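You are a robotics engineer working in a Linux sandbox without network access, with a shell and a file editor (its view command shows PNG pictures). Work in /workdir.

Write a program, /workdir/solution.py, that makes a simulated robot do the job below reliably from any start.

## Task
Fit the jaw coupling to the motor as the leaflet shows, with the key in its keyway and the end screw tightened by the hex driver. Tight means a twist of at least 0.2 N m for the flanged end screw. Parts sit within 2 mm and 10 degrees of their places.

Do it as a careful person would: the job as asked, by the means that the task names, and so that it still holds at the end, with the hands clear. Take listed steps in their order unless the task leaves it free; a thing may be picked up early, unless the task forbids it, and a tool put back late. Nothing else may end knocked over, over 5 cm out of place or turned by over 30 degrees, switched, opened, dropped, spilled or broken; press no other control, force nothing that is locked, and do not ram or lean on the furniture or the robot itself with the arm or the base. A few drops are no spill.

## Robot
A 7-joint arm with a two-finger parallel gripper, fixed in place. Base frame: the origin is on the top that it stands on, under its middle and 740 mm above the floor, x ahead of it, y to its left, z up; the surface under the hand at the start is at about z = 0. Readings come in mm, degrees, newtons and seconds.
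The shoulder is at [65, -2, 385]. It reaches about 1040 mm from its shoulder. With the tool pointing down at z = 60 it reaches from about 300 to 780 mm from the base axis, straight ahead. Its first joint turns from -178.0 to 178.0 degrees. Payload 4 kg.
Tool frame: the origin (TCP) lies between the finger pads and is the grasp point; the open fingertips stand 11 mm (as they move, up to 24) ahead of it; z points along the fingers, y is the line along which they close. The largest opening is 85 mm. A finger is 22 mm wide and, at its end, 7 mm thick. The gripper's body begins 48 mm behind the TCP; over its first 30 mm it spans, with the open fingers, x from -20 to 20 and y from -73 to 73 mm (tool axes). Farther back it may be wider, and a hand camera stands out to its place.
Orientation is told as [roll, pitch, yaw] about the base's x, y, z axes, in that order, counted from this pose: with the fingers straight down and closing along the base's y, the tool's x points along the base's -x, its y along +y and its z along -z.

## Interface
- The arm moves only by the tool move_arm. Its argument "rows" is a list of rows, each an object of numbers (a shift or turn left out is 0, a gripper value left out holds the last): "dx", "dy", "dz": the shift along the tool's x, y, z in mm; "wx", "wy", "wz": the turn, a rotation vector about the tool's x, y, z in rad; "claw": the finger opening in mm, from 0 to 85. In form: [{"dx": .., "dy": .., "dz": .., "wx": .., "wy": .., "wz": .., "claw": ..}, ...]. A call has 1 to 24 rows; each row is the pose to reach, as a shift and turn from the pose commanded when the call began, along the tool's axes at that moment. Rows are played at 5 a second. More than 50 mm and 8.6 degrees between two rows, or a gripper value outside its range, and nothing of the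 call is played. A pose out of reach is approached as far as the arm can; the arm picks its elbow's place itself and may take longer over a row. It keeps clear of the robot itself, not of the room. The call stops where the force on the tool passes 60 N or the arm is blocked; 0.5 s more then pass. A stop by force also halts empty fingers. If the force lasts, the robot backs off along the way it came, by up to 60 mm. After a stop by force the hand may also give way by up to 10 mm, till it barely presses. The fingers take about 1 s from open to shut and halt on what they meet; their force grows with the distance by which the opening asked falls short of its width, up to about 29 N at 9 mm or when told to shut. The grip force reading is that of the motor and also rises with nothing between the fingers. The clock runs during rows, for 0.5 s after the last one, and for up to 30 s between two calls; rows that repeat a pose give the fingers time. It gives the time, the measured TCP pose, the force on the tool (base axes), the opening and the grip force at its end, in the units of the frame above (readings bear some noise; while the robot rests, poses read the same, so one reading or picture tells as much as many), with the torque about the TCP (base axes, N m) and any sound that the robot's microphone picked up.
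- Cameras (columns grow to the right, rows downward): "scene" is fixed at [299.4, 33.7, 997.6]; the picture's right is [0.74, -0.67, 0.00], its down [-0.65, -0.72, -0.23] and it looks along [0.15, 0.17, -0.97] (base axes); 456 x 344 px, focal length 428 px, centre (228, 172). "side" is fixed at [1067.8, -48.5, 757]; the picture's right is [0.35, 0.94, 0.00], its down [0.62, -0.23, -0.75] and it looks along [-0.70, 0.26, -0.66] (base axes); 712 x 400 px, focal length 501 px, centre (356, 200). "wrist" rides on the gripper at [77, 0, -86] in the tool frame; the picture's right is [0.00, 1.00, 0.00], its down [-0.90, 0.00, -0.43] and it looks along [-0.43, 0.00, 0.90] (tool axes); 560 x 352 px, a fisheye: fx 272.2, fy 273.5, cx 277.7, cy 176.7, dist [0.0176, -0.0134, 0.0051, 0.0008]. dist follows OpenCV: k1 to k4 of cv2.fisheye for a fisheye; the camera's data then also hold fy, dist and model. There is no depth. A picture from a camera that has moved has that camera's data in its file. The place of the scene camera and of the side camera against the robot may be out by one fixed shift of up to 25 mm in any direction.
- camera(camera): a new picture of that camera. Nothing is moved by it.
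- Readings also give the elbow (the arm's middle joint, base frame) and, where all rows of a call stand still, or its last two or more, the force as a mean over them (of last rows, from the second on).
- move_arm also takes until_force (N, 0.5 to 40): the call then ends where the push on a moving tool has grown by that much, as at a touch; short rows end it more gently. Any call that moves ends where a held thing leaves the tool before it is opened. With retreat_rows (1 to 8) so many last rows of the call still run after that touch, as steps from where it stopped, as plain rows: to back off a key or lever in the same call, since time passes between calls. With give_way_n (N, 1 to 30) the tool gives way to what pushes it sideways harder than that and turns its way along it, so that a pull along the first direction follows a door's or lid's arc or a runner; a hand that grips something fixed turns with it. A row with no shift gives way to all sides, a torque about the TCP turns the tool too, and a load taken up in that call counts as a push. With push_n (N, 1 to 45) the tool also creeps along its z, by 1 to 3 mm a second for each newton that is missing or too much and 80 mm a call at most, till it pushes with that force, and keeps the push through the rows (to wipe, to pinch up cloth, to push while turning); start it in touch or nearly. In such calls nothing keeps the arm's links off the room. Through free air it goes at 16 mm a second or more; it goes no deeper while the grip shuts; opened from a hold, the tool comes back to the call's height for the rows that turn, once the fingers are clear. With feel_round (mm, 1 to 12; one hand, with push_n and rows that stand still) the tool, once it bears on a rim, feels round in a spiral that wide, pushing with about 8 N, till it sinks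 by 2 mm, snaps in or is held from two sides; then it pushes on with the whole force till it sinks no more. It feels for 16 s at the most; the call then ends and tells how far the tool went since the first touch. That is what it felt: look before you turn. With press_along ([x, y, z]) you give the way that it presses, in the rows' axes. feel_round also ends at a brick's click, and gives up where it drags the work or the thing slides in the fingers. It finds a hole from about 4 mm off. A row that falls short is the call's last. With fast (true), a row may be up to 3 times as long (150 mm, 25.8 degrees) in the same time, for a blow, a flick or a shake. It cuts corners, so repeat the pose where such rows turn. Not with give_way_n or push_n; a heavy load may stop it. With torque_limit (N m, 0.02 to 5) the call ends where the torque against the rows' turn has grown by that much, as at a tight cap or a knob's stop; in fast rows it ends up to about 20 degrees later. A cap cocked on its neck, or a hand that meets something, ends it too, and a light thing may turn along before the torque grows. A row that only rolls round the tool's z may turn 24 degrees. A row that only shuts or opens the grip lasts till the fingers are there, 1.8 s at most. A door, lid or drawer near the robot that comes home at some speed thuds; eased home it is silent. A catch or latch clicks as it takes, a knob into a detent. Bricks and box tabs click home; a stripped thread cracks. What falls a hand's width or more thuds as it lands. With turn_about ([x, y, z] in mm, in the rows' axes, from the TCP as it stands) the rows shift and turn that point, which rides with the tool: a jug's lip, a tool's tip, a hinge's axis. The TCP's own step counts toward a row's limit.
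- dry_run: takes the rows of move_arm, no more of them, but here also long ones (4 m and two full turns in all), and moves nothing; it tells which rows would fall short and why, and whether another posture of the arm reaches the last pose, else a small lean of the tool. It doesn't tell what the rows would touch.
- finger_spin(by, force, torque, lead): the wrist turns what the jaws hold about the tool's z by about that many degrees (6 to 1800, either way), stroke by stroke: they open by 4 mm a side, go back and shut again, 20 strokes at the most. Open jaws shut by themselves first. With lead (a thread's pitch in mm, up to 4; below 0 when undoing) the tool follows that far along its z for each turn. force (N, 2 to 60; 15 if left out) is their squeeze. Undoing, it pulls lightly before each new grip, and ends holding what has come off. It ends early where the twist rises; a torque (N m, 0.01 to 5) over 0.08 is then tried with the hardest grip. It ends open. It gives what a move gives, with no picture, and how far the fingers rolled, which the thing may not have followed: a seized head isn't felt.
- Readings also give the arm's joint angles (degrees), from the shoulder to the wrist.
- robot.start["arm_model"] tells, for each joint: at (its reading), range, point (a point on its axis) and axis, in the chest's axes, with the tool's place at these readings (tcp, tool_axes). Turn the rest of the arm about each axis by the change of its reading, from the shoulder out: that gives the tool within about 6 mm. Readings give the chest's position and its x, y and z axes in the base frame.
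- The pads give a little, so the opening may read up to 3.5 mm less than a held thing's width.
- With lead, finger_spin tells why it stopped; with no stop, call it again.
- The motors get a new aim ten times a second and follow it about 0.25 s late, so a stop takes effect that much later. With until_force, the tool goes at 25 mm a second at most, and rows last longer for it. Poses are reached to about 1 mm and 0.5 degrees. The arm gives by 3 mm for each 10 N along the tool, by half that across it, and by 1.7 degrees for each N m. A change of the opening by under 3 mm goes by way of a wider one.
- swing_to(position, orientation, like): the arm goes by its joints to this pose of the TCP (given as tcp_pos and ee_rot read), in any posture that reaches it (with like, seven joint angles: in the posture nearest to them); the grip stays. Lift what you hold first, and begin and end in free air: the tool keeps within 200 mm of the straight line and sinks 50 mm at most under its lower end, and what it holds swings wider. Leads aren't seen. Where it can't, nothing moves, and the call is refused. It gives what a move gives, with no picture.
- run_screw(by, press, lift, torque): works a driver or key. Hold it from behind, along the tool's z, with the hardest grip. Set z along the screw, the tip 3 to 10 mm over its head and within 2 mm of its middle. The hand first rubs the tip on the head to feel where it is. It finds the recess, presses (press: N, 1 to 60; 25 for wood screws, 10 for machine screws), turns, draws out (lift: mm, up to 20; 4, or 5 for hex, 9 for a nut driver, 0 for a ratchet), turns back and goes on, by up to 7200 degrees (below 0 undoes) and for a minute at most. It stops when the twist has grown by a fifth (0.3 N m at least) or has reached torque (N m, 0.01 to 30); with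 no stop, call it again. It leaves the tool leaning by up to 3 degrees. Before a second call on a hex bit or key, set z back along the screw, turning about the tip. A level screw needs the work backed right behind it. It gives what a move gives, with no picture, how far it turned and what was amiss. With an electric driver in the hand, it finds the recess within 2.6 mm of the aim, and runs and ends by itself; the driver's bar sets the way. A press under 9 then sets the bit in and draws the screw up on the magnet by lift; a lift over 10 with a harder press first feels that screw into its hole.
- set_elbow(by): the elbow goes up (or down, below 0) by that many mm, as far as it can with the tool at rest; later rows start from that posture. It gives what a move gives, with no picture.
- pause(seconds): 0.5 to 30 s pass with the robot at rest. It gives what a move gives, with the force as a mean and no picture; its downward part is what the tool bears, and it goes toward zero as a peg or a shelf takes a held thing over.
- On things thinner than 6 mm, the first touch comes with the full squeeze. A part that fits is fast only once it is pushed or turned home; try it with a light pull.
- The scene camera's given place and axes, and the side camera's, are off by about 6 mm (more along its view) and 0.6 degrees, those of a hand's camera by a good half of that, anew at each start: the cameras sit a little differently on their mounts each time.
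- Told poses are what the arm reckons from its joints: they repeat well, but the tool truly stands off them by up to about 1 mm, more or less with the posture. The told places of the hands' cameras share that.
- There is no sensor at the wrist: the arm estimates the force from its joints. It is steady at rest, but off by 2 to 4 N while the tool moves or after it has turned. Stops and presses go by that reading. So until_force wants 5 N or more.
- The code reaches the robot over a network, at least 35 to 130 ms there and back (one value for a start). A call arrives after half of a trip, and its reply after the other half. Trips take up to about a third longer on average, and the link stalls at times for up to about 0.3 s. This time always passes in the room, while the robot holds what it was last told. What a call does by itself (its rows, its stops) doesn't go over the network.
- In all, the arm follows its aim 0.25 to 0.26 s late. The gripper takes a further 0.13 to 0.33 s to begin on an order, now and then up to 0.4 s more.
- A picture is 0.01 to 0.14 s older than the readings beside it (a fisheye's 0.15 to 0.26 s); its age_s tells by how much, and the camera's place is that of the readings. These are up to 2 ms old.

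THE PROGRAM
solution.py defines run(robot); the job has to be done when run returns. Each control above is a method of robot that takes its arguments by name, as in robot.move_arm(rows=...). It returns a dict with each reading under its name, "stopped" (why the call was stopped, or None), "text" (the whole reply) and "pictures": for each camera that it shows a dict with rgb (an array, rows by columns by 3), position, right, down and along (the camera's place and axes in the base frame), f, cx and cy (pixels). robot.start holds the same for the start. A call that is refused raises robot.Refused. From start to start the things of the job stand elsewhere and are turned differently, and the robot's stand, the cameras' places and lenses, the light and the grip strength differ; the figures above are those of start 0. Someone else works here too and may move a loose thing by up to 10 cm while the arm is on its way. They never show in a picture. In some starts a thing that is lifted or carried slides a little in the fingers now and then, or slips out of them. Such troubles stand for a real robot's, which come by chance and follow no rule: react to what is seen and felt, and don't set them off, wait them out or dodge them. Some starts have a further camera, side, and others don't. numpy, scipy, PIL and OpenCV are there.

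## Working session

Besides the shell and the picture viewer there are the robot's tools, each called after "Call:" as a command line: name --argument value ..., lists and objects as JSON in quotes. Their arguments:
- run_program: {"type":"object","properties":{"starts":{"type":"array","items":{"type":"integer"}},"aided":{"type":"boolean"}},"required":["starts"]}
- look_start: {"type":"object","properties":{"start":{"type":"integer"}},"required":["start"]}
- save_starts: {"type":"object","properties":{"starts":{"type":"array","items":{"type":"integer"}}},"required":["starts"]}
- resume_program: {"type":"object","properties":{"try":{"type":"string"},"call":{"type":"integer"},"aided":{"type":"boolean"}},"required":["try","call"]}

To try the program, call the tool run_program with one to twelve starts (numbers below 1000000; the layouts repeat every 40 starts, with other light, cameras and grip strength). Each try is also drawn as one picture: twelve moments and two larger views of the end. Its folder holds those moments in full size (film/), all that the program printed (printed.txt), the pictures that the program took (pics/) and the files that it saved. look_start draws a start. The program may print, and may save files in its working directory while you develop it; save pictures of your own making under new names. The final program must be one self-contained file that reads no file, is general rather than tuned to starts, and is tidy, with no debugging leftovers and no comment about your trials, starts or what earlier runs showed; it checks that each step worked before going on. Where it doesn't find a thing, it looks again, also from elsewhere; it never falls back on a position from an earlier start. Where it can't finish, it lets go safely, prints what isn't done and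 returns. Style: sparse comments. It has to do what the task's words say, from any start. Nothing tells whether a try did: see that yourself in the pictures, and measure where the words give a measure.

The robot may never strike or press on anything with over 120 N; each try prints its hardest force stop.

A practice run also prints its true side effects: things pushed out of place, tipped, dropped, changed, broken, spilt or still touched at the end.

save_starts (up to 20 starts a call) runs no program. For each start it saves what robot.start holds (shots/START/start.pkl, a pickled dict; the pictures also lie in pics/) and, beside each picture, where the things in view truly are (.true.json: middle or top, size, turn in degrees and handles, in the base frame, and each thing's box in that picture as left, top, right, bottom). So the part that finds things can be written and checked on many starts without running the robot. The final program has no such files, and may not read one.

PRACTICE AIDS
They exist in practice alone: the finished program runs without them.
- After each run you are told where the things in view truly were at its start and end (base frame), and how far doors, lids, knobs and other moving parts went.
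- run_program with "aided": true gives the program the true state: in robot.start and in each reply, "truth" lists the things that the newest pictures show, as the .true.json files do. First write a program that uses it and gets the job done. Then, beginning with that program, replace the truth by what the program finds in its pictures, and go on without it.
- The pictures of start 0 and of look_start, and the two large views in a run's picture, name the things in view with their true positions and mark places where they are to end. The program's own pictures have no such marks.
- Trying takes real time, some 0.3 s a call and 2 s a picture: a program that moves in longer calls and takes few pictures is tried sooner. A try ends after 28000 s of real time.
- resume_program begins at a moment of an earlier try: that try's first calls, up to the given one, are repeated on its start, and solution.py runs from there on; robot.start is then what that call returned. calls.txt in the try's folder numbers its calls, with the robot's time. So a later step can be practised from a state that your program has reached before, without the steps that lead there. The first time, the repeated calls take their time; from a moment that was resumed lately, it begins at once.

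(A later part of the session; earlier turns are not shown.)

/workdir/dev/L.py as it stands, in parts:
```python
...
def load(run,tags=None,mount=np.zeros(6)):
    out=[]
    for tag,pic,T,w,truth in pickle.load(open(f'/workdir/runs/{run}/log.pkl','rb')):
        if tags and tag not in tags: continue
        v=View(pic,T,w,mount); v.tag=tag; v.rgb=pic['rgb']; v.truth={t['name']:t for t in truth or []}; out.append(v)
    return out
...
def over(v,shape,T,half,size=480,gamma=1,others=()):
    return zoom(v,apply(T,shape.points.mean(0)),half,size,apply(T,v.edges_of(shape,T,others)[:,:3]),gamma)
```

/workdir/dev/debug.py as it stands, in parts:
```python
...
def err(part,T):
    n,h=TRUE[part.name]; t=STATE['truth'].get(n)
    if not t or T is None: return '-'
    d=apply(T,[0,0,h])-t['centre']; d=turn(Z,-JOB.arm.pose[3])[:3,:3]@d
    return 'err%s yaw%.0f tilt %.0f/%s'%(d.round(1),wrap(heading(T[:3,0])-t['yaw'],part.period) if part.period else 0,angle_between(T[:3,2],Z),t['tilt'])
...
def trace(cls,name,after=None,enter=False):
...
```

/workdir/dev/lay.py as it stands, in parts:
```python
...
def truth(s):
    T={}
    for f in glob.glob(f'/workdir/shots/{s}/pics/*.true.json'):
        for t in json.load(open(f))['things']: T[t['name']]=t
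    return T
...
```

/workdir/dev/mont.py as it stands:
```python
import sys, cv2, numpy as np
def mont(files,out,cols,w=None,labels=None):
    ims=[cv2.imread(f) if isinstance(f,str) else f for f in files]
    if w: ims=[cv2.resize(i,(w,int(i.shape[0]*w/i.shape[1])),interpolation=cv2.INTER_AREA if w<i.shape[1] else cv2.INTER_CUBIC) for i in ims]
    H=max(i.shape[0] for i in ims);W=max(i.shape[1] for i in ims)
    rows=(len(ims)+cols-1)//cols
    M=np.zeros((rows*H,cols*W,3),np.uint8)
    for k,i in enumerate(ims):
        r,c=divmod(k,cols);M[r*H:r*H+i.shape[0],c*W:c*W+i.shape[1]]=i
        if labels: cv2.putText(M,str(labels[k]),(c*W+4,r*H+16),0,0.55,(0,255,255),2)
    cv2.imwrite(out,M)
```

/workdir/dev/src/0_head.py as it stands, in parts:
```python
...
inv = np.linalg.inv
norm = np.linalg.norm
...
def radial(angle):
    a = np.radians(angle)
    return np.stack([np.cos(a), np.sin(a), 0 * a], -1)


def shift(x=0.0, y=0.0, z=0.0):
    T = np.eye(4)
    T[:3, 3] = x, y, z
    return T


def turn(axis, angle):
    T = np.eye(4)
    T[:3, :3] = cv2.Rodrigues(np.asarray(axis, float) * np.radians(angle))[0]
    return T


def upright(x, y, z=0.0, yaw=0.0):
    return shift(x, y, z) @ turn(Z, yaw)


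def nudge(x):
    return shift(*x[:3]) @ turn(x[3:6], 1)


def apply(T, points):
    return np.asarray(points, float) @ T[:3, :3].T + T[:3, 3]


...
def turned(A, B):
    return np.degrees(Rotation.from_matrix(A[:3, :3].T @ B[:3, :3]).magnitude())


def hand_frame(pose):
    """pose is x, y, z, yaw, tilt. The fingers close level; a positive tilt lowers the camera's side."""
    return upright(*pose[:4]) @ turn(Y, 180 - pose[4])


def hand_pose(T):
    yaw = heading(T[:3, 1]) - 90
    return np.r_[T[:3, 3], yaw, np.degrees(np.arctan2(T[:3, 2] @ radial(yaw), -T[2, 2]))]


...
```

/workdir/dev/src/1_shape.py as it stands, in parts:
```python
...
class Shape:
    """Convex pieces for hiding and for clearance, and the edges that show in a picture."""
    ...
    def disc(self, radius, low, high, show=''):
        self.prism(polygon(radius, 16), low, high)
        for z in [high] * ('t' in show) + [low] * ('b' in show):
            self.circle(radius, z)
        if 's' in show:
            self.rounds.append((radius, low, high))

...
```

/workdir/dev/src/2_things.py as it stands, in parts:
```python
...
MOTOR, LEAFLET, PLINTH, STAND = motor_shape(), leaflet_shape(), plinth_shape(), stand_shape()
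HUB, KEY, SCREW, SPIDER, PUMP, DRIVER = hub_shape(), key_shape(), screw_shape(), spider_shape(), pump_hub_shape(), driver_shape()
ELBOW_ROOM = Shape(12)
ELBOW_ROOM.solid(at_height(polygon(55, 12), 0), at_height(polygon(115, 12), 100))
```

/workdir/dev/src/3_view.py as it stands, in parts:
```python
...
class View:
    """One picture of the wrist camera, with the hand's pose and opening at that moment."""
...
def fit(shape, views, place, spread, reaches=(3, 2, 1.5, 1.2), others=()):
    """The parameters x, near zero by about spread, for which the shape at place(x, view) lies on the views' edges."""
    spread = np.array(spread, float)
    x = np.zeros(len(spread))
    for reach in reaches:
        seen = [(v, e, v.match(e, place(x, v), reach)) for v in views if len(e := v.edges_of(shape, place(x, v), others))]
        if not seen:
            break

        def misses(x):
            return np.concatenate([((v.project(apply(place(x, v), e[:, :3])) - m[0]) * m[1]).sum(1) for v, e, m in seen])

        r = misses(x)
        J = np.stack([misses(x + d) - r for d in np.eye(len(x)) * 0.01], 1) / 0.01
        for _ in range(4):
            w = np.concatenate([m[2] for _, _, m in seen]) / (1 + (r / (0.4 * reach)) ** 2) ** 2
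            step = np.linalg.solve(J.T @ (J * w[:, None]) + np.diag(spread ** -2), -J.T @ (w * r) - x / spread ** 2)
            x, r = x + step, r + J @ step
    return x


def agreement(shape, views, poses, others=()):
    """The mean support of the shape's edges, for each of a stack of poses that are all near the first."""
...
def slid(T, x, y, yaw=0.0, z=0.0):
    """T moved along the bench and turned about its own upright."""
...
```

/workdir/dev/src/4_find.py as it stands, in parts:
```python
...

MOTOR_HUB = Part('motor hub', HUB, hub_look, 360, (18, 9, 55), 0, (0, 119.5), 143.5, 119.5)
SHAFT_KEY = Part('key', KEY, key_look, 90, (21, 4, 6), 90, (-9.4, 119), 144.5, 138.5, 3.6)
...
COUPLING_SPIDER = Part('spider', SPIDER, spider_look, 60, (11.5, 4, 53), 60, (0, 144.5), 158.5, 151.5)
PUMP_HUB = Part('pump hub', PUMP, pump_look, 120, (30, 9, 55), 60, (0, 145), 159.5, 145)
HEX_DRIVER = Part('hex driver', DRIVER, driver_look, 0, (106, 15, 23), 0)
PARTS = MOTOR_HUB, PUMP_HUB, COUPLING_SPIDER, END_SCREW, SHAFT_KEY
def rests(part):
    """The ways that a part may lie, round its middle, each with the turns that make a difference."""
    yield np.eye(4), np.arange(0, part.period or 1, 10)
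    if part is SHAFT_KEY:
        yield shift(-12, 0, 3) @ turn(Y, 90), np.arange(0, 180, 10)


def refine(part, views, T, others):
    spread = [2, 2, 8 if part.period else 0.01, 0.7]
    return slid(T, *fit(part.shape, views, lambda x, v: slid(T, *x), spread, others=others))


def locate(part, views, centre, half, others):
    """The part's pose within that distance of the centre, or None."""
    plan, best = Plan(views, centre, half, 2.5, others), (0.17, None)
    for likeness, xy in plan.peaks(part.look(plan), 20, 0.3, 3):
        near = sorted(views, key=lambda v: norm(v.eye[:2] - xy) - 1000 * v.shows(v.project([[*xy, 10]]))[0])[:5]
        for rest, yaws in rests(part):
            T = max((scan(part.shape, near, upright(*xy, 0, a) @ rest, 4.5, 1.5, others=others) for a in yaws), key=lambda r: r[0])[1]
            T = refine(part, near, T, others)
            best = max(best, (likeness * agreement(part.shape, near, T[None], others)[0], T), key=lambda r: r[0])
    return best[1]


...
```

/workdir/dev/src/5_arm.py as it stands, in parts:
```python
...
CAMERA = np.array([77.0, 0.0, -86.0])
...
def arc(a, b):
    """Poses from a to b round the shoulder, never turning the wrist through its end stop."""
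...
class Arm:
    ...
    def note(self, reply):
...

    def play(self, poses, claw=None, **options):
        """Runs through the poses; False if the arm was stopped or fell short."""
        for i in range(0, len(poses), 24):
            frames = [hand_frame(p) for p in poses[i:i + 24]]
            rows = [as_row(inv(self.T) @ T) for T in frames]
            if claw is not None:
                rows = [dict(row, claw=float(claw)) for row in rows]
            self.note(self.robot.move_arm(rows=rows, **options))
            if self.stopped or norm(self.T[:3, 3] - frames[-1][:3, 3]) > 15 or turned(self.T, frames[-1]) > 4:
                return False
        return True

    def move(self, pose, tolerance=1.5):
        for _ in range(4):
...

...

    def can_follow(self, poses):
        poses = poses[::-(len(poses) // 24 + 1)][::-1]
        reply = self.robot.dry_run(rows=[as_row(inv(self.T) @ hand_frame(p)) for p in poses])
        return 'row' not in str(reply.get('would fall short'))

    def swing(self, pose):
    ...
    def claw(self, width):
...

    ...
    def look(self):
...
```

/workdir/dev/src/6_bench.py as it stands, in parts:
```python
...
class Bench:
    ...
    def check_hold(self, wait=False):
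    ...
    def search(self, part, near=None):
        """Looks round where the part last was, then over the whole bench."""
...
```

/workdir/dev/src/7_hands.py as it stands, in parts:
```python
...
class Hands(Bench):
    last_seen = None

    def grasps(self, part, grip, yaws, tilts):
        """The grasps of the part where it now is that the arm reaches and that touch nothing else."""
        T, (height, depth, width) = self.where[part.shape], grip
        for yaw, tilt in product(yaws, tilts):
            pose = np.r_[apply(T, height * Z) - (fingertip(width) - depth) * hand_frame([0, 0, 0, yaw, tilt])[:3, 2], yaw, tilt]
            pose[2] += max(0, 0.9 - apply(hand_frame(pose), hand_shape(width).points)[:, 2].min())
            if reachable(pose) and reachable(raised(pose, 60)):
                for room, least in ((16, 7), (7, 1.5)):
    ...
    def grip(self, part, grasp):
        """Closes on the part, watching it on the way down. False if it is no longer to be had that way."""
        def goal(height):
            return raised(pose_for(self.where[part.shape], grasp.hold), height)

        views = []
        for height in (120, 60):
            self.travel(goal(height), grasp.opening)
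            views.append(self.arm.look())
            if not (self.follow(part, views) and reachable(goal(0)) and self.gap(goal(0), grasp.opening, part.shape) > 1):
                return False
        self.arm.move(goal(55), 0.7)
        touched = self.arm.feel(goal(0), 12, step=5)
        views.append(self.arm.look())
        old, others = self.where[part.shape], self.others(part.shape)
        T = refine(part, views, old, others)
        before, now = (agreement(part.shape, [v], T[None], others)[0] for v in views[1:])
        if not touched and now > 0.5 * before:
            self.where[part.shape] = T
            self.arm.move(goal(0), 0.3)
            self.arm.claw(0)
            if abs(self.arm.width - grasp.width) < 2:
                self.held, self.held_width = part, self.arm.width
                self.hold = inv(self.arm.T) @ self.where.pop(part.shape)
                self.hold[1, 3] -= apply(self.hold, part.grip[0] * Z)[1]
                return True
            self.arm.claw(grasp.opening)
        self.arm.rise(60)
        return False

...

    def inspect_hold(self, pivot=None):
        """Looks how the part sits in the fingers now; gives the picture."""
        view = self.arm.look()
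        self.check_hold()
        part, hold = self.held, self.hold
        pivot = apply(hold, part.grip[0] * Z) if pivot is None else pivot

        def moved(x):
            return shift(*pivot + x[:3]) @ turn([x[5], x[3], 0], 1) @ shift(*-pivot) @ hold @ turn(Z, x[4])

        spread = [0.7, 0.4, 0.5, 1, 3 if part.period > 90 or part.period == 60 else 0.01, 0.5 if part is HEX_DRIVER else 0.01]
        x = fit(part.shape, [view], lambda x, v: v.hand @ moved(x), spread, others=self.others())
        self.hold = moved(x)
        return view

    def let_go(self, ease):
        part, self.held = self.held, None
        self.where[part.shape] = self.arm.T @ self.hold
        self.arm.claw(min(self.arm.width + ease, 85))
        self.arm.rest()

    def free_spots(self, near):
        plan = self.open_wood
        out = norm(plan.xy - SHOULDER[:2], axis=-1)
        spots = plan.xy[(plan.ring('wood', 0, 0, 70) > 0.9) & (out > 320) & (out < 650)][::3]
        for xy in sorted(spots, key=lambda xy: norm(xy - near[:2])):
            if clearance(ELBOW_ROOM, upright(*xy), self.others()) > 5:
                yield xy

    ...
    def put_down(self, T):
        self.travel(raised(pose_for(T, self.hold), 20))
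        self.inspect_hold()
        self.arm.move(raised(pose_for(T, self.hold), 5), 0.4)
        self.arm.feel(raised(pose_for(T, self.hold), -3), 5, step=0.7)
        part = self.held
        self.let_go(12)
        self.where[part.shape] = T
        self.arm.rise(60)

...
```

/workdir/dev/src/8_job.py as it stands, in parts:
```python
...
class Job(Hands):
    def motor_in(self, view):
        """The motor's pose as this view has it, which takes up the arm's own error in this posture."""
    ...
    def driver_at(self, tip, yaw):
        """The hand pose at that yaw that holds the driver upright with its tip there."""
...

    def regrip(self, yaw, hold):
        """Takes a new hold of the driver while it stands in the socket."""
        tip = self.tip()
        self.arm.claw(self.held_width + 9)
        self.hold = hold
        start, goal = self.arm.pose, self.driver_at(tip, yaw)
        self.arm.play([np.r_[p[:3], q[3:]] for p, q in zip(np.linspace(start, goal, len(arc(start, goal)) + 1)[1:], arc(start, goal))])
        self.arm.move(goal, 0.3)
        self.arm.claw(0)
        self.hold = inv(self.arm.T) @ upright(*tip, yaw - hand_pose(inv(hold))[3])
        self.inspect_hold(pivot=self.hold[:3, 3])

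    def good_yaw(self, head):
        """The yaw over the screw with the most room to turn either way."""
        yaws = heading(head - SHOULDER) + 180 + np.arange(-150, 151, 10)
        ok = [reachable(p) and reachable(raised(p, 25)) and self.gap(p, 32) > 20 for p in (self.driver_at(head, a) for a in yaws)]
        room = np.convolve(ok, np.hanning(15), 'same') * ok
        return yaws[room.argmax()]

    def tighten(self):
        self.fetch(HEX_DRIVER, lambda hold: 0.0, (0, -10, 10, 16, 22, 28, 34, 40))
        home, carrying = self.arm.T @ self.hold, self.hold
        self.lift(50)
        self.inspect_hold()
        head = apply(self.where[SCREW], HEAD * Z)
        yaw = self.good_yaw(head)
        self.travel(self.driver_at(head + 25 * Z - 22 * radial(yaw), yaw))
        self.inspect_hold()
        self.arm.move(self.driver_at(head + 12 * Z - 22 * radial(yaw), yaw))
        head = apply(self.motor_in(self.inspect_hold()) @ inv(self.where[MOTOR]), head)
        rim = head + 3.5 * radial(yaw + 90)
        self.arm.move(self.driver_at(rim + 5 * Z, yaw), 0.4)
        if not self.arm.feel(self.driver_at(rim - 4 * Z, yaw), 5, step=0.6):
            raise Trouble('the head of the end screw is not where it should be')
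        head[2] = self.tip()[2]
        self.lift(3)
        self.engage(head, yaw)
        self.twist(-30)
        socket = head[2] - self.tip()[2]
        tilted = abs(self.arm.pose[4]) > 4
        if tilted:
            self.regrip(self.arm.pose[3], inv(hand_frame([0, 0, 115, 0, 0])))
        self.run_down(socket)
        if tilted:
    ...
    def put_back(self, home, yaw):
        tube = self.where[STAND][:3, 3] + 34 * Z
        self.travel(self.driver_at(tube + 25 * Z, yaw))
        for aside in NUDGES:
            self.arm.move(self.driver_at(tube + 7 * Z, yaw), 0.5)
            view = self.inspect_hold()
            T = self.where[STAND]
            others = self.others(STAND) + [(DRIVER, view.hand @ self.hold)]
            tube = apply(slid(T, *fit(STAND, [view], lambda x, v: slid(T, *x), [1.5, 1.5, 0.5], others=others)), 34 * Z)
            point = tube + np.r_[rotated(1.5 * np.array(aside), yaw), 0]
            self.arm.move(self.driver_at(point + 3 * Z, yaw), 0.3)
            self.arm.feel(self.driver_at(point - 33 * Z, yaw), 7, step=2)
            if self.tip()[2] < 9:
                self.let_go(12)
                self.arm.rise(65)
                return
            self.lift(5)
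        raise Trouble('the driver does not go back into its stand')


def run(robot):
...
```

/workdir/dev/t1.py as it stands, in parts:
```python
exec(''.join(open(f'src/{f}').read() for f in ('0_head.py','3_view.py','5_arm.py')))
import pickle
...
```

```bash
cd /workdir; cut -c1-190 runs/021_start0/dbg.txt | head -90; echo; cut -c1-170 runs/021_start33/dbg.txt | head -42
```

```text
  18    23    DRY would fall short: row 13 (row 13: joint 7 at its end (1 is at the shoulder); short by 1.0 mm and 84.0 degrees; another posture of 
  19    23    DRY would fall short: row 13, 14, 15, 16, 17, 18, 19 (row 13: joint 7 at its end (1 is at the shoulder); short by 1.0 mm and 82.0 degr
  51    54  <survey mount [ 1.7   0.44 -4.41 -0.53  0.24 -0.28] motor [549.7 210.5   0. ] y-0 motor hub [678.8 181.9   0.6] y-8; pump hub [263.7 246.6   0.4] y97; spider [466.7 309.8   0.6] 
  51    54  mount motor hub
  55    70      <follow #12 True err[ 0.8 -0.8 -0.8] yaw-2 tilt 0/0
  58    74      <follow #13 True err[ 0.7 -0.7 -0.5] yaw-0 tilt 0/0
  63    81      <feel False left [1.   0.38 0.34] foot  F [-0.9 -0.2  1.5]
  70    89    <grip True polar [645.  16.  30.   7.   0.] w 54.9/71
  73    91    <inspect_hold #15 hold [-0.57 -0.03 29.46] pitch -0.6 err[ 1.  -0.8  0.3] yaw-0 tilt 0/0 a0.78
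  73    91    insert motor hub
  76    95      <inspect_hold #16 hold [-0.59 -0.33 29.68] pitch -0.5 err[ 1.3 -0.5  0.5] yaw-0 tilt 0/0 a0.82
  76    95      <motor_in [ 0.19  0.13 -0.64]
  82    99      <inspect_hold #17 hold [-0.77 -0.06 29.59] pitch -0.5 err[ 0.2 -0.7  0.4] yaw-0 tilt 0/0 a0.85
  82    99      <motor_in [ 0.47  0.42 -0.34]
  87   109      <feel True left [-0.03 -0.29  3.46] foot 119.6 F [-0.8 -0.2  1.7]
  96   117    <motor_in 
  96   117    <motor_in 
  96   117  <mount (0.07,0.34,0.72) [([550.0, 210.0, 139.0], 0.0, 0)]
  96   117  mount key
 100   122      <follow #20 True err[ 0.8 -0.5  0. ] yaw0 tilt 0/0
 103   125      <follow #21 False err[ 6.5 -0.5  0. ] yaw-2 tilt 0/0
 103   125    <grip False polar [559.  13. 102. -50.   0.] w 13.3/13
 103   125    set_aside key
 107   129        <follow #22 False err[ 0.8 -0.4 -0.1] yaw-2 tilt 0/0
 107   129      <grip False polar [560.  13. 159. -52.  12.] w 22.0/22
 111   132      <follow #23 True err[ 1.1 -0.6 -0. ] yaw-3 tilt 0/0
 114   135      <follow #24 True err[ 0.9 -0.4 -0. ] yaw-0 tilt 0/0
 116   140      <feel False left [-0.17  0.35 -0.01] foot  F [-1.1  0.1 -1.4]
 123   146    <grip True polar [559.  13.  42. -50.   0.] w 6.0/13
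 126   148    <inspect_hold #26 hold [-0.29  0.   41.51] pitch 0.0 err[ 0.8 -0.2 -0.1] yaw1 tilt 0/0 a0.59
 126   148    insert key
 129   152      <inspect_hold #27 hold [-0.01 -0.   41.63] pitch 0.1 err[ 0.6 -0.5  0.1] yaw0 tilt 0/0 a0.81
 129   152      <motor_in [ 0.29 -0.02 -0.34]
 135   156      <inspect_hold #28 hold [-0.01 -0.   41.64] pitch 0.1 err[ 0.7  0.3 -0.2] yaw0 tilt 0/0 a0.51
 135   156      <motor_in [ 0.43  0.22 -0.32]
 140   162      <feel False left [ 0.02 -0.2  -0.21] foot 138.0 F [ 0.7 -0.6  0. ]
 149   171    <motor_in 
 149   171    <motor_in 
 149   171  <mount (2.09,0.02,0.72) [([550.0, 201.0, 131.0], -91.0, 0)]
 149   171  mount end screw
 149   171    set_aside end screw
 153   176        <follow #31 True err[ 0.3 -0.5  0.2] yaw0 tilt 0/0
 156   179        <follow #32 True err[ 0.3 -0.6  0.2] yaw0 tilt 0/0
 161   186        <feel False left [ 0.64 -0.45 -0.62] foot  F [-0.5  0.4  0.1]
 168   194      <grip True polar [772.  28.  32.   2. -22.] w 23.7/40
 169   195      put_down [701.2  94.6   0. ] y-30
 172   199        <inspect_hold #34 hold [-5.7  -0.49 32.46] pitch 22.4 err[ 1.3 -0.9 -0.1] yaw0 tilt 1/1 a0.67
 177   206        <feel False left [ 0.39 -0.17  2.91] foot -0.1 F [ 1.4 -0.6  3. ]
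 185   215      <follow #35 True err[-0.2 -0.5  0.3] yaw0 tilt 0/0
 188   218      <follow #36 True err[-0.  -0.4  0.4] yaw0 tilt 0/0
 190   222      <feel False left [ 0.09  0.17 -0.34] foot  F [-0.9  0.4  1.1]
 197   230    <grip True polar [649.   8.  42.   6.  -0.] w 9.6/25
 200   232    <inspect_hold #38 hold [-0.43 -0.17 40.96] pitch 0.0 err[-0.4  0.  -0. ] yaw0 tilt 0/0 a0.68
 200   232    insert end screw
 203   236      <inspect_hold #39 hold [-1.01 -0.13 40.71] pitch 0.1 err[ 1.   0.  -0.2] yaw0 tilt 0/0 a0.61
 203   236      <motor_in [ 0.3   0.17 -0.29]
 209   241      <inspect_hold #40 hold [-1.22 -0.17 40.62] pitch 0.1 err[0.9 0.4 0. ] yaw0 tilt 1/1 a0.57
 209   241      <motor_in [ 0.33  0.04 -0.37]
 214   246      <feel False left [-0.14 -0.3  -0.35] foot 136.3 F [ 1.4  0.4 -0.8]
 223   255    <motor_in 
 223   255    <motor_in 
 223   255  <mount (0.74,-0.00,0.69) [([550.0, 210.0, 147.0], -125.0, 0)]
 223   255  tighten
 224   255    DRY would fall short: row 13 (row 13: joint 4 at its end (1 is at the shoulder); short by 26.0 mm and 314.0 degrees; another posture o
 228   262      <follow #43 True err[ 3.8  0.4 -3.6] yaw0 tilt 0/0
 231   265      <follow #44 True err[ 3.6  0.6 -3.6] yaw0 tilt 0/0
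 233   270      <feel False left [0.05 0.17 0.3 ] foot  F [ 1.8  0.2 -0.4]
 240   276    <grip True polar [ 830.   15.  116. -165.   28.] w 23.1/39
 243   278    <inspect_hold #46 hold [ 47.82   0.43 103.88] pitch -27.5 err[ 3.3  0.6 -2. ] yaw0 tilt 0/0 a0.83
 246   283    <inspect_hold #47 hold [ 48.05  -0.01 103.58] pitch -27.7 err[ 3.  -0.1 -2.3] yaw0 tilt 0/0 a0.80
 249   285    <inspect_hold #48 hold [ 47.58  -0.06 104.04] pitch -27.3 err[ 3.5  0.3 -2.1] yaw0 tilt 1/0 a0.78
 249   285    <motor_in [-0.25  0.18 -0.61]
 254   293    <feel True left [-0.1  -0.34  2.54] foot 156.1 F [1.1 0.4 1. ]
 260   300      <feel True left [0.18 0.08 5.02] foot 156.2 F [-0.4 -0.5 -0.7]
 261   302      <twist (-25, 4) tip [551.77 210.48 156.15] rel -115 w 23.1 t7 0.18 F [0.6 0.  2.6]
 262   303      <twist (-25, 4) tip [551.07 210.37 156.12] rel -139 w 23.1 t7 0.08 F [ 1.5 -1.5  2.3]
 269   312      <feel True left [ 0.4  -0.33  5.22] foot 156.3 F [0.  0.2 1. ]
 270   314      <twist (-25, 4) tip [550.72 210.77 156.07] rel -95 w 23.1 t7 0.02 F [-0.3  0.   4.5]
 271   315      <twist (-25, 4) tip [550.25 210.88 156.03] rel -120 w 23.1 t7 0.09 F [ 1.1 -0.8  4.8]
 277   324      <feel True left [-0.12 -0.54  5.12] foot 156.2 F [-0.2 -0.5  0.7]
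 278   326      <twist (-25, 4) tip [549.86 208.96 156.23] rel -74 w 23.1 t7 0.04 F [-0.6  0.3  3.5]
 279   327      <twist (-25, 4) tip [549.96 209.35 156.02] rel -100 w 23.1 t7 0.05 F [1.1 0.  5.5]
 286   335      <feel True left [-0.09  0.22  5.32] foot 156.4 F [ 0.  -0.6  1.1]
 287   337      <twist (-25, 4) tip [551.44 210.   156.32] rel -115 w 23.1 t7 0.10 F [ 1.9 -0.1  2.7]
 288   338      <twist (-25, 4) tip [550.77 209.59 156.13] rel -140 w 23.1 t7 0.03 F [ 2.  -0.3  2.5]
 295   347      <feel True left [-0.09  0.05  5.12] foot 156.2 F [1.  0.7 1.7]
 296   348      <twist (-25, 4) tip [547.96 209.79 156.16] rel -95 w 23.1 t7 0.11 F [0.6 0.1 6. ]
 297   350      <twist (-25, 4) tip [548.27 209.99 156.02] rel -119 w 23.1 t7 0.14 F [2.9 0.2 2.4]
 303   358      <feel True left [0.14 0.55 5.22] foot 156.3 F [ 0.  -0.5  2.1]
 304   360      <twist (-25, 4) tip [551.13 211.37 156.23] rel -75 w 23.1 t7 -0.09 F [0.6 0.1 4.3]

  18    24    DRY would fall short: row 13 (row 13: joint 7 at its end (1 is at the shoulder); short by 0.0 mm and 80.0 degrees; another posture of 
  19    24    DRY would fall short: row 13, 14, 15, 16, 17, 18 (row 13: joint 7 at its end (1 is at the shoulder); short by 1.0 mm and 77.0 degrees;
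  51    52  <survey mount [ 0.08  0.66 -3.34  0.09 -0.13 -0.08] motor [537.3 169.8   0. ] y-135 motor hub [654.9 373.4   0.1] y102; pump hub [687.  288.9   0.1] y106; spi
  51    52  mount motor hub
  55    69      <follow #12 True err[ 0.4  0.1 -0.7] yaw-1 tilt 0/0
  58    72      <follow #13 True err[ 0.8  0.1 -0.4] yaw-0 tilt 0/0
  62    78      <feel False left [-0.21  0.25  0.35] foot  F [-1.   0.2  0.2]
  69    84    <grip True polar [702.  32.  30. -95.  -0.] w 53.8/71
  74    88    <inspect_hold #15 hold [-0.51 -0.19 29.9 ] pitch 0.9 err[1.4 0.1 0.5] yaw-0 tilt 1/0 a0.76
  74    88    insert motor hub
  77    94      <inspect_hold #16 hold [-0.61 -0.12 29.77] pitch 0.9 err[-0.1 -1.  10.4] yaw1 tilt 0/2 a0.22
  77    94      <motor_in [0.13 0.32 0.34]
  83    98      <inspect_hold #17 hold [-0.58 -0.04 29.73] pitch 0.8 err[ 0.3 -0.1  9.5] yaw-0 tilt 1/2 a0.25
  83    98      <motor_in [0.32 0.12 0.19]
  88   105      <feel True left [ 0.    0.18 12.67] foot 129.4 F [-0.8  0.3  0.4]
  95   110      <inspect_hold #18 hold [-0.46 -0.11 29.67] pitch 1.0 err[-0.   0.2 10. ] yaw-0 tilt 0/2 a0.29
  95   110      <motor_in [0.2  0.3  0.14]
 100   118      <feel True left [-0.37  0.37 12.79] foot 129.4 F [-0.9  0.6  1. ]
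 107   122      <inspect_hold #19 hold [-0.68 -0.09 29.6 ] pitch 1.2 err[ 0.2 -0.1 10.2] yaw-1 tilt 0/2 a0.25
 107   122      <motor_in [ 0.13 -0.07 -0.  ]
 112   129      <feel True left [ 0.21  0.43 21.29] foot 137.8 F [ 0.3  1.3 -0.7]
 119   134      <inspect_hold #20 hold [-0.5   0.09 29.61] pitch 1.3 err[-0.1  0.1  9.7] yaw-1 tilt 0/2 a0.28
 119   134      <motor_in [0.29 0.25 0.21]
 124   140      <feel True left [-0.5   0.1  19.57] foot 136.3 F [-1.2  0.  -1. ]
 131   144      <inspect_hold #21 hold [-0.7   0.15 29.63] pitch 1.7 err[ 0.4  0.2 10. ] yaw-1 tilt 1/2 a0.25
 131   144      <motor_in [0.21 0.29 0.06]
 136   151      <feel True left [-0.58  0.42 16.9 ] foot 133.5 F [-2.5  1.6  0. ]
 142   155      <inspect_hold #22 hold [-0.96  0.18 29.57] pitch 2.0 err[-0.5 -0.2 10.2] yaw-1 tilt 0/2 a0.26
 142   155      <motor_in [0.15 0.31 0.04]
 147   162      <feel True left [ 0.46  0.06 13.07] foot 129.6 F [-1.5  0.6  0.1]
 153   167      <inspect_hold #23 hold [-1.24 -0.18 29.53] pitch 2.0 err[0.3 0.1 9.9] yaw-1 tilt 0/2 a0.24
 153   167      <motor_in [0.32 0.15 0.18]
 158   174      <feel True left [-0.    1.02 12.77] foot 129.4 F [-0.3 -0.5 -1.1]
 165   179      <inspect_hold #24 hold [-1.34 -0.13 29.52] pitch 2.3 err[ 0.5  0.2 10.6] yaw-0 tilt 0/2 a0.23
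 165   179      <motor_in [0.1  0.1  0.15]
 170   184      <feel True left [-0.64 -0.5  24.1 ] foot 140.7 F [-2.1  0.7 -1.2]
 177   190      <inspect_hold #25 hold [-1.35 -0.03 29.52] pitch 2.3 err[ 0.  -0.8  9.9] yaw-1 tilt 0/3 a0.23
 177   190      <motor_in [0.16 0.19 0.11]
 182   196      <feel True left [-1.12  0.63 17.54] foot 134.1 F [-0.5  1.7 -2.9]
 189   201      <inspect_hold #26 hold [-1.31  0.2  29.52] pitch 2.5 err[0.5 0.4 9.6] yaw-0 tilt 0/2 a0.25
 189   201      <motor_in [0.21 0.37 0.24]
 194   207      <feel True left [ 0.35 -0.9  17.41] foot 134.2 F [-0.3 -0.5  1.1]
```

```bash
cd /workdir/dev; cat >> L.py <<'E'
BY={p.name:p for p in (*PARTS,HEX_DRIVER)}
TRUE={'motor hub':('motor hub',19.5),'key':('shaft key',12),'end screw':('flanged end screw',11.25),'spider':('coupling spider',7.5),'pump hub':('pump hub',19.5),'hex driver':('hex driver',67)}
_L={}
def log(run):
    if run not in _L: _L[run]=pickle.load(open(f'/workdir/runs/{run}/log.pkl','rb'))
    return _L[run]
def V(run,i):
    e=log(run)[i]; v=View(e['pic'],e['T'],e['w'],log(run)[-1]['mount']); v.rgb=e['pic']['rgb']; v.truth=e['truth']; v.e=e
    v.where={globals()[k]:T for k,T in e['where'].items()}; v.held=BY.get(e['held']); v.hold=e['hold']; v.tag=f'{run[4:]}#{i}'
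    return v
def oth(v,*out): return [(s,T) for s,T in v.where.items() if s not in out]
def trueT(v,part):
    n,h=TRUE[part.name]; t=v.truth[n]; return upright(*t['centre'],t['yaw'])@shift(z=-h)
E
cat > t10.py <<'E'
from L import *
ims=[]
for i in (15,16,17):
    v=V('021_start33',i); ims.append(over(v,HUB,v.hand@v.hold,110,others=oth(v)))
ims.append(over(v,HUB,v.hand@shift(z=10)@v.hold,110))
for i in (43,44,46,48):
    v=V('021_start0',i); T=trueT(v,HEX_DRIVER); ims.append(over(v,DRIVER,T,130 if i>45 else 90,others=oth(v,DRIVER)))
mont(ims,'/tmp/m1.png',4)
E
python3 t10.py
```

```text
(no output)
```

View /tmp/m1.png

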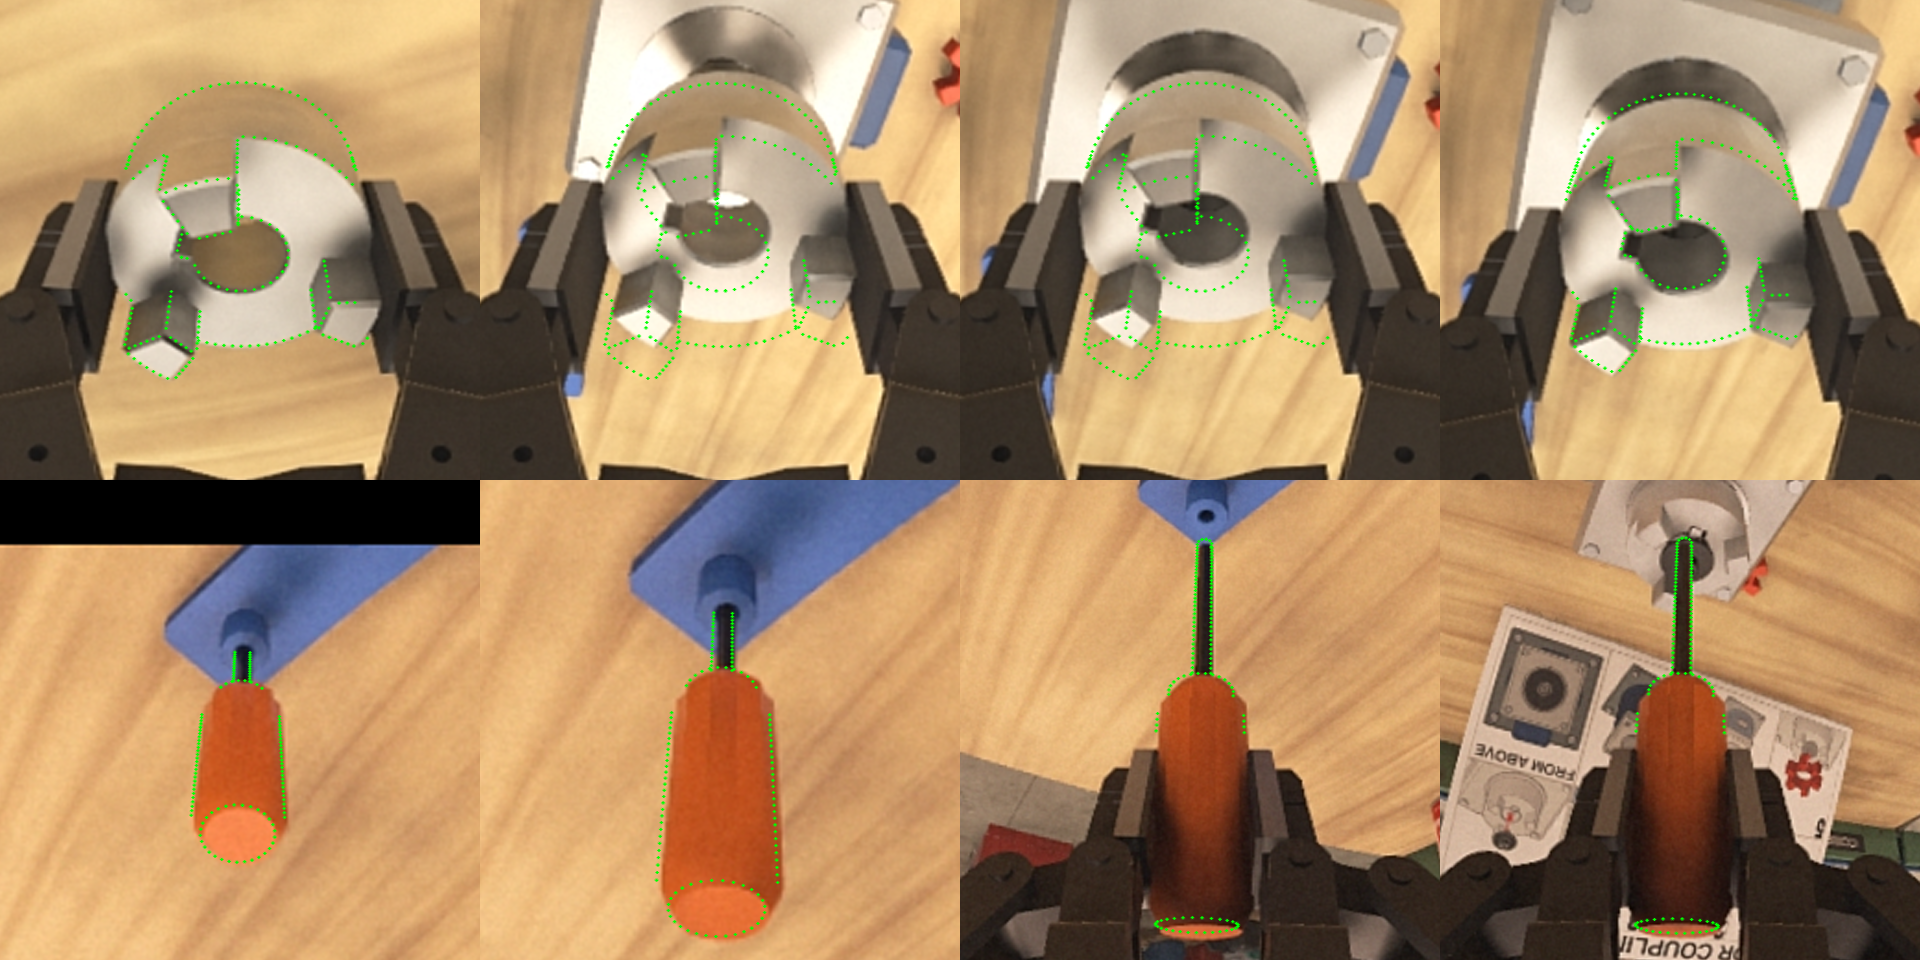

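```bash
cd /workdir/dev; cat > ed.py <<'E'
import re
def sub(f,a,b,n=1):
    p='/workdir/dev/src/'+f if not f.startswith('/') else f; s=open(p).read()
    assert a in s,(f,a[:60]); open(p,'w').write(s.replace(a,b) if n==0 else s.replace(a,b,n))
def put(f,name,new,indent=''):
    """replace def/class name with new text"""
    p='/workdir/dev/src/'+f; s=open(p).read()
    m=re.search(r'^%s(def|class) %s\b'%(indent,name),s,re.M); assert m,(f,name)
    e=re.search(r'^ {0,%d}\S'%len(indent),s[m.end():].split('\n',1)[1],re.M)
    rest=s[m.end():].split('\n',1)[1]; tail=rest[e.start():] if e else ''
    body=rest[:e.start()] if e else rest; blank=body[len(body.rstrip('\n'))+1:]
    open(p,'w').write(s[:m.start()]+(new.strip('\n')+'\n'+blank if new else '')+tail)
def meth(f,name,new): put(f,name,new,'    ')
E
python3 - <<'E'
from ed import *
put('5_arm.py','as_row','''
def as_rows(start, poses):
    rows, last = [], np.zeros(3)
    for pose in poses:
        T = inv(start) @ hand_frame(pose)
        short = Rotation.from_matrix(T[:3, :3]).as_rotvec()
        last = min(short, short * (1 - 2 * np.pi / max(norm(short), 1)), key=lambda w: norm(w - last))
        rows.append(dict(zip(('dx', 'dy', 'dz', 'wx', 'wy', 'wz'), np.r_[T[:3, 3], last].tolist())))
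    return rows
''')
meth('5_arm.py','play','''
    def play(self, poses, claw=None, **options):
        """Runs through the poses; False if the arm was stopped or fell short."""
        for i in range(0, len(poses), 24):
            rows, end = as_rows(self.T, poses[i:i + 24]), hand_frame(poses[i:i + 24][-1])
            if claw is not None:
                rows = [dict(row, claw=float(claw)) for row in rows]
            self.note(self.robot.move_arm(rows=rows, **options))
            if self.stopped or norm(self.T[:3, 3] - end[:3, 3]) > 15 or turned(self.T, end) > 4:
                return False
        return True
''')
meth('5_arm.py','can_follow','''
    def can_follow(self, poses):
        reply = self.robot.dry_run(rows=as_rows(self.T, poses[::-(len(poses) // 24 + 1)][::-1]))
        return 'row' not in str(reply.get('would fall short'))
''')
sub('3_view.py',"""            w = np.concatenate([m[2] for _, _, m in seen]) / (1""","""            w = trust / (1""")
sub('3_view.py',"""        r = misses(x)
""","""        r = misses(x)
        trust = np.concatenate([m[2] * 40 / max(m[2].sum(), 40) for _, _, m in seen])
""")
put('4_find.py','refine','''
def refine(part, views, T, others):
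    spread = [2, 2, 8 if part.period else 0.01, 0.01 if part is HEX_DRIVER else 0.6]
    return slid(T, *fit(part.shape, views, lambda x, v: slid(T, *x), spread, others=others))
''')
sub('4_find.py',"    yield np.eye(4), np.arange(0, part.period or 1, 10)","    yield shift(z=4 * (part is HEX_DRIVER)), np.arange(0, part.period or 1, 10)")
sub('4_find.py',"@ rest, 4.5, 1.5, others=others)","@ rest, 7.5, 1.5, others=others)")
sub('4_find.py',"hub_look, 360, (18, 9, 55)","hub_look, 360, (12, 9, 55)")
sub('4_find.py',"pump_look, 120, (30, 9, 55)","pump_look, 120, (25, 9, 55)")
sub('2_things.py',"ELBOW_ROOM = Shape(12)","DRIVER_TIP = Shape(0.5)\nDRIVER_TIP.disc(2.6, 0, 10, 'bs')\nELBOW_ROOM = Shape(12)")
sub('7_hands.py',"""                self.hold[1, 3] -= apply(self.hold, part.grip[0] * Z)[1]
""","""                self.hold[1, 3] -= apply(self.hold, part.grip[0] * Z)[1]
                self.taken = self.hold
""")
sub('7_hands.py',"    last_seen = None\n","    last_seen = taken = None\n")
meth('7_hands.py','inspect_hold','''
    def inspect_hold(self, pivot=None):
        """Looks how the part sits in the fingers now, and whether it has slid; gives the picture."""
        view = self.arm.look()
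        self.check_hold()
        part, others, taken = self.held, self.others(), view.hand @ self.taken
        axes = upright(*apply(taken, (part.grip[0] if pivot is None else pivot) * Z), self.arm.pose[3])
        spin = 2 * (part in (MOTOR_HUB, PUMP_HUB, COUPLING_SPIDER)) + 0.01
        roll = 0.4 * (part is HEX_DRIVER) + 0.01

        def moved(x):
            return axes @ nudge(np.r_[x[:5], 0]) @ inv(axes) @ taken @ turn(Z, x[5])

        def fitted(start, spread):
            T = moved(start + fit(part.shape, [view], lambda x, v: moved(start + x), spread, others=others))
            return agreement(part.shape, [view], T[None], others)[0], T

        value, T = fitted(np.zeros(6), [0.6, 0.3, 0.4, roll, 0.7, spin])
        grid = np.array([(x, 0, 0, 0, pitch, 0) for x, pitch in product((0, -0.8, 0.8, -1.6, 1.6), (0, -2, 2, -4, 4, -7, 7, -10, 10))], float)
        poses, drops = np.array([moved(x) for x in grid]), np.arange(-4, 24, 0.5)
        values = np.array([agreement(part.shape, [view], shift(z=-d) @ poses, others) for d in drops]) - 0.004 * norm(grid * [3, 0, 0, 0, 1, 0], axis=1)
        drop, best = np.unravel_index(values.argmax(), values.shape)
        better, elsewhere = fitted(grid[best] - [0, 0, drops[drop], 0, 0, 0], [0.7, 0.4, 2, roll, 2, spin])
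        if better > value + 0.08:
            T, self.taken = elsewhere, inv(view.hand) @ elsewhere
        self.hold = inv(view.hand) @ T
        return view
''')
meth('8_job.py','regrip','''
    def regrip(self, yaw, hold):
        """Takes a new hold of the driver while it stands in the socket."""
        tip = self.tip()
        self.arm.claw(self.held_width + 9)
        self.hold = hold
        start, goal = self.arm.pose, self.driver_at(tip, yaw)
        turning = arc(start, goal)
        self.arm.play([np.r_[p[:3], q[3:]] for p, q in zip(np.linspace(start, goal, len(turning) + 1)[1:], turning)])
        self.arm.move(goal, 0.3)
        self.arm.claw(0)
        self.hold = self.taken = inv(self.arm.T) @ upright(*tip, yaw - hand_pose(inv(hold))[3])
        view = self.arm.look()
        T = view.hand @ self.hold
        lean = fit(DRIVER, [view], lambda x, v: T @ turn([*x, 0], 1), [1, 1], (8, 5, 3, 2, 1.5), self.others())
        self.hold = self.taken = self.hold @ turn([*lean, 0], 1)

    def sight_tip(self):
        """Fits the driver, and then its very tip, in a new picture."""
        view = self.inspect_hold()
        T = view.hand @ self.hold
        x = fit(DRIVER_TIP, [view], lambda x, v: slid(T, *x), [1, 1])
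        self.hold = inv(view.hand) @ slid(T, *x)
        return view
''')
sub('8_job.py',"""        self.inspect_hold()
        self.arm.move(self.driver_at(head + 12 * Z - 22 * radial(yaw), yaw))
        head = apply(self.motor_in(self.inspect_hold()) @ inv(self.where[MOTOR]), head)
""","""        self.inspect_hold()
        self.arm.move(self.driver_at(head + 8 * Z - 22 * radial(yaw), yaw))
        head = apply(self.motor_in(self.sight_tip()) @ inv(self.where[MOTOR]), head)
""")
sub('8_job.py',"""        head[2] = self.tip()[2]
""","""        ray = self.hold[:3, 3] - CAMERA
        self.hold = self.taken = shift(*ray * (head[2] - self.tip()[2]) / (self.arm.T[2, :3] @ ray)) @ self.hold
""")
sub('8_job.py',"            view = self.inspect_hold()\n            T = self.where[STAND]","            view = self.sight_tip()\n            T = self.where[STAND]")
E
cat >> debug.py <<'E'
trace(Job,'sight_tip',lambda s,r,*a:'hold %s %s'%(s.hold[:3,3],err(s.held,s.arm.T@s.hold)))
E
./mk.sh
```

```text
1435 solution.py
```

Call:
run_program --starts '[0,33,8,23]' --aided true

```text
start 0: the program ran to its end; ended at 330 s after 287 calls; force stops 0; side effects: none; picture: runs/022_start0/film.png
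truly, at the start (base frame, mm): motor hub middle [679.0, 181.0, 20.0], turned -7.0 degrees; shaft key middle [606.0, 124.0, 12.0], turned -127.0 degrees; coupling spider middle [467.0, 309.0, 8.0], turned -19.0 degrees; pump hub middle [265.0, 246.0, 20.0], turned -143.0 degrees; flanged end screw middle [749.0, 365.0, 11.0], turned -80.0 degrees; leaflet middle [440.0, 540.0, 133.0], turned -5.0 degrees
truly, at the end (base frame, mm): motor hub middle [550.0, 210.0, 139.0], turned -1.0 degrees; shaft key middle [550.0, 201.0, 131.0], turned -93.0 degrees; coupling spider middle [467.0, 309.0, 8.0], turned -19.0 degrees; pump hub middle [265.0, 246.0, 20.0], turned -143.0 degrees; flanged end screw middle [798.0, 296.0, 8.0], turned -75.0 degrees; hex driver middle [864.0, 217.0, 71.0], turned -15.0 degrees; parts block middle [811.0, 231.0, 17.0], turned -15.0 degrees; lid middle [1030.0, 630.0, 153.0], turned 15.0 degrees; leaflet middle [440.0, 540.0, 133.0], turned -5.0 degrees; penetrating oil can middle [1030.0, 630.0, 81.0], turned 15.0 degrees
 in mount
    self.fetch(part, lambda hold: self.best_seat(part, hold)[0])
    ~~~~~~~~~~^^^^^^^^^^^^^^^^^^^^^^^^^^^^^^^^^^^^^^^^^^^^^^^^^^
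  File "solution.py", line 1138, in fetch
    raise Trouble(f'the {part.name} could not be picked up')
<run_path>.Trouble: the end screw could not be picked up

start 33: the program ran to its end; ended at 564 s after 433 calls; force stops 0; side effects: wc driver is still touched; picture: runs/022_start33/film.png
truly, at the start (base frame, mm): motor hub middle [655.0, 373.0, 20.0], turned 103.0 degrees; coupling spider middle [641.0, 69.0, 8.0], turned 173.0 degrees; pump hub middle [687.0, 288.0, 20.0], turned -135.0 degrees; flanged end screw middle [476.0, 86.0, 11.0], turned 7.0 degrees; hex driver middle [292.0, 2.0, 71.0], turned -131.0 degrees
truly, at the end (base frame, mm): motor hub middle [537.0, 170.0, 139.0], turned -135.0 degrees; coupling spider middle [641.0, 69.0, 8.0], turned 173.0 degrees; pump hub middle [687.0, 288.0, 20.0], turned -135.0 degrees; flanged end screw middle [537.0, 170.0, 142.0], turned -105.0 degrees; hex driver middle [536.0, 171.0, 223.0], turned -23.0 degrees; parts block middle [328.0, 44.0, 17.0], turned -131.0 degrees; leaflet middle [796.0, -60.0, 133.0], turned -124.0 degrees
+ back)
    ~~~~~~~~~~~^^^^^^^^^^^^^^^^^^^^^^^^^^^^^^
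  File "solution.py", line 1400, in g
    try: r=f(self,*a,**k)
           ~^^^^^^^^^^^^^
  File "solution.py", line 1246, in engage
    raise Trouble('the driver does not find the socket')
<run_path>.Trouble: the driver does not find the socket

start 8: the program ran to its end; ended at 133 s after 100 calls; force stops 0; side effects: none; picture: runs/022_start8/film.png
truly, at the start (base frame, mm): motor hub middle [338.0, 281.0, 20.0], turned 106.0 degrees; shaft key middle [590.0, -182.0, 3.0], turned 12.0 degrees; coupling spider middle [378.0, 54.0, 8.0], turned 167.0 degrees; pump hub middle [547.0, 28.0, 20.0], turned 0.0 degrees; flanged end screw middle [513.0, -275.0, 11.0], turned 167.0 degrees; hex driver middle [696.0, -173.0, 71.0], turned -15.0 degrees; parts block middle [643.0, -158.0, 17.0], turned -15.0 degrees
truly, at the end (base frame, mm): motor hub middle [467.0, -99.0, 139.0], turned -45.0 degrees; shaft key middle [590.0, -182.0, 3.0], turned 12.0 degrees; coupling spider middle [378.0, 54.0, 8.0], turned 167.0 degrees; pump hub middle [547.0, 28.0, 20.0], turned 0.0 degrees; flanged end screw middle [513.0, -275.0, 11.0], turned 167.0 degrees; hex driver middle [696.0, -173.0, 71.0], turned -15.0 degrees; parts block middle [643.0, -158.0, 17.0], turned -15.0 degrees; leaflet middle [628.0, 181.0, 133.0], turned -45.0 degrees
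t)
    ~~~~~~~~~~~~~~^^^^^^
  File "solution.py", line 1400, in g
    try: r=f(self,*a,**k)
           ~^^^^^^^^^^^^^
  File "solution.py", line 1113, in set_aside
    raise Trouble(f'the {part.name} lies where the hand cannot take it')
<run_path>.Trouble: the key lies where the hand cannot take it

start 23: the program ran to its end; ended at 141 s after 106 calls; force stops 0; side effects: none; picture: runs/022_start23/film.png
truly, at the start (base frame, mm): motor hub middle [838.0, 147.0, 20.0], turned -115.0 degrees; shaft key middle [349.0, 179.0, 12.0], turned 150.0 degrees; coupling spider middle [643.0, 102.0, 8.0], turned -158.0 degrees; pump hub middle [477.0, -12.0, 20.0], turned -109.0 degrees; flanged end screw middle [301.0, 338.0, 11.0], turned -119.0 degrees; hex driver middle [271.0, 61.0, 71.0], turned -165.0 degrees; leaflet middle [561.0, -208.0, 133.0], turned 179.0 degrees; parts block middle [324.0, 76.0, 17.0], turned -165.0 degrees
truly, at the end (base frame, mm): motor hub middle [678.0, 211.0, 20.0], turned -121.0 degrees; shaft key middle [349.0, 179.0, 12.0], turned 150.0 degrees; coupling spider middle [643.0, 102.0, 8.0], turned -158.0 degrees; pump hub middle [477.0, -12.0, 20.0], turned -109.0 degrees; flanged end screw middle [301.0, 338.0, 11.0], turned -119.0 degrees; parts block middle [324.0, 76.0, 17.0], turned -165.0 degrees; leaflet middle [561.0, -208.0, 133.0], turned 179.0 degrees; hex driver middle [271.0, 61.0, 71.0], turned -165.0 degrees
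 mount
    self.lift(40)
    ~~~~~~~~~^^^^
  File "solution.py", line 1041, in lift
    self.check_hold()
    ~~~~~~~~~~~~~~~^^
  File "solution.py", line 880, in check_hold
    raise Trouble(f'the {part.name} slipped out of the fingers')
<run_path>.Trouble: the motor hub slipped out of the fingers
```

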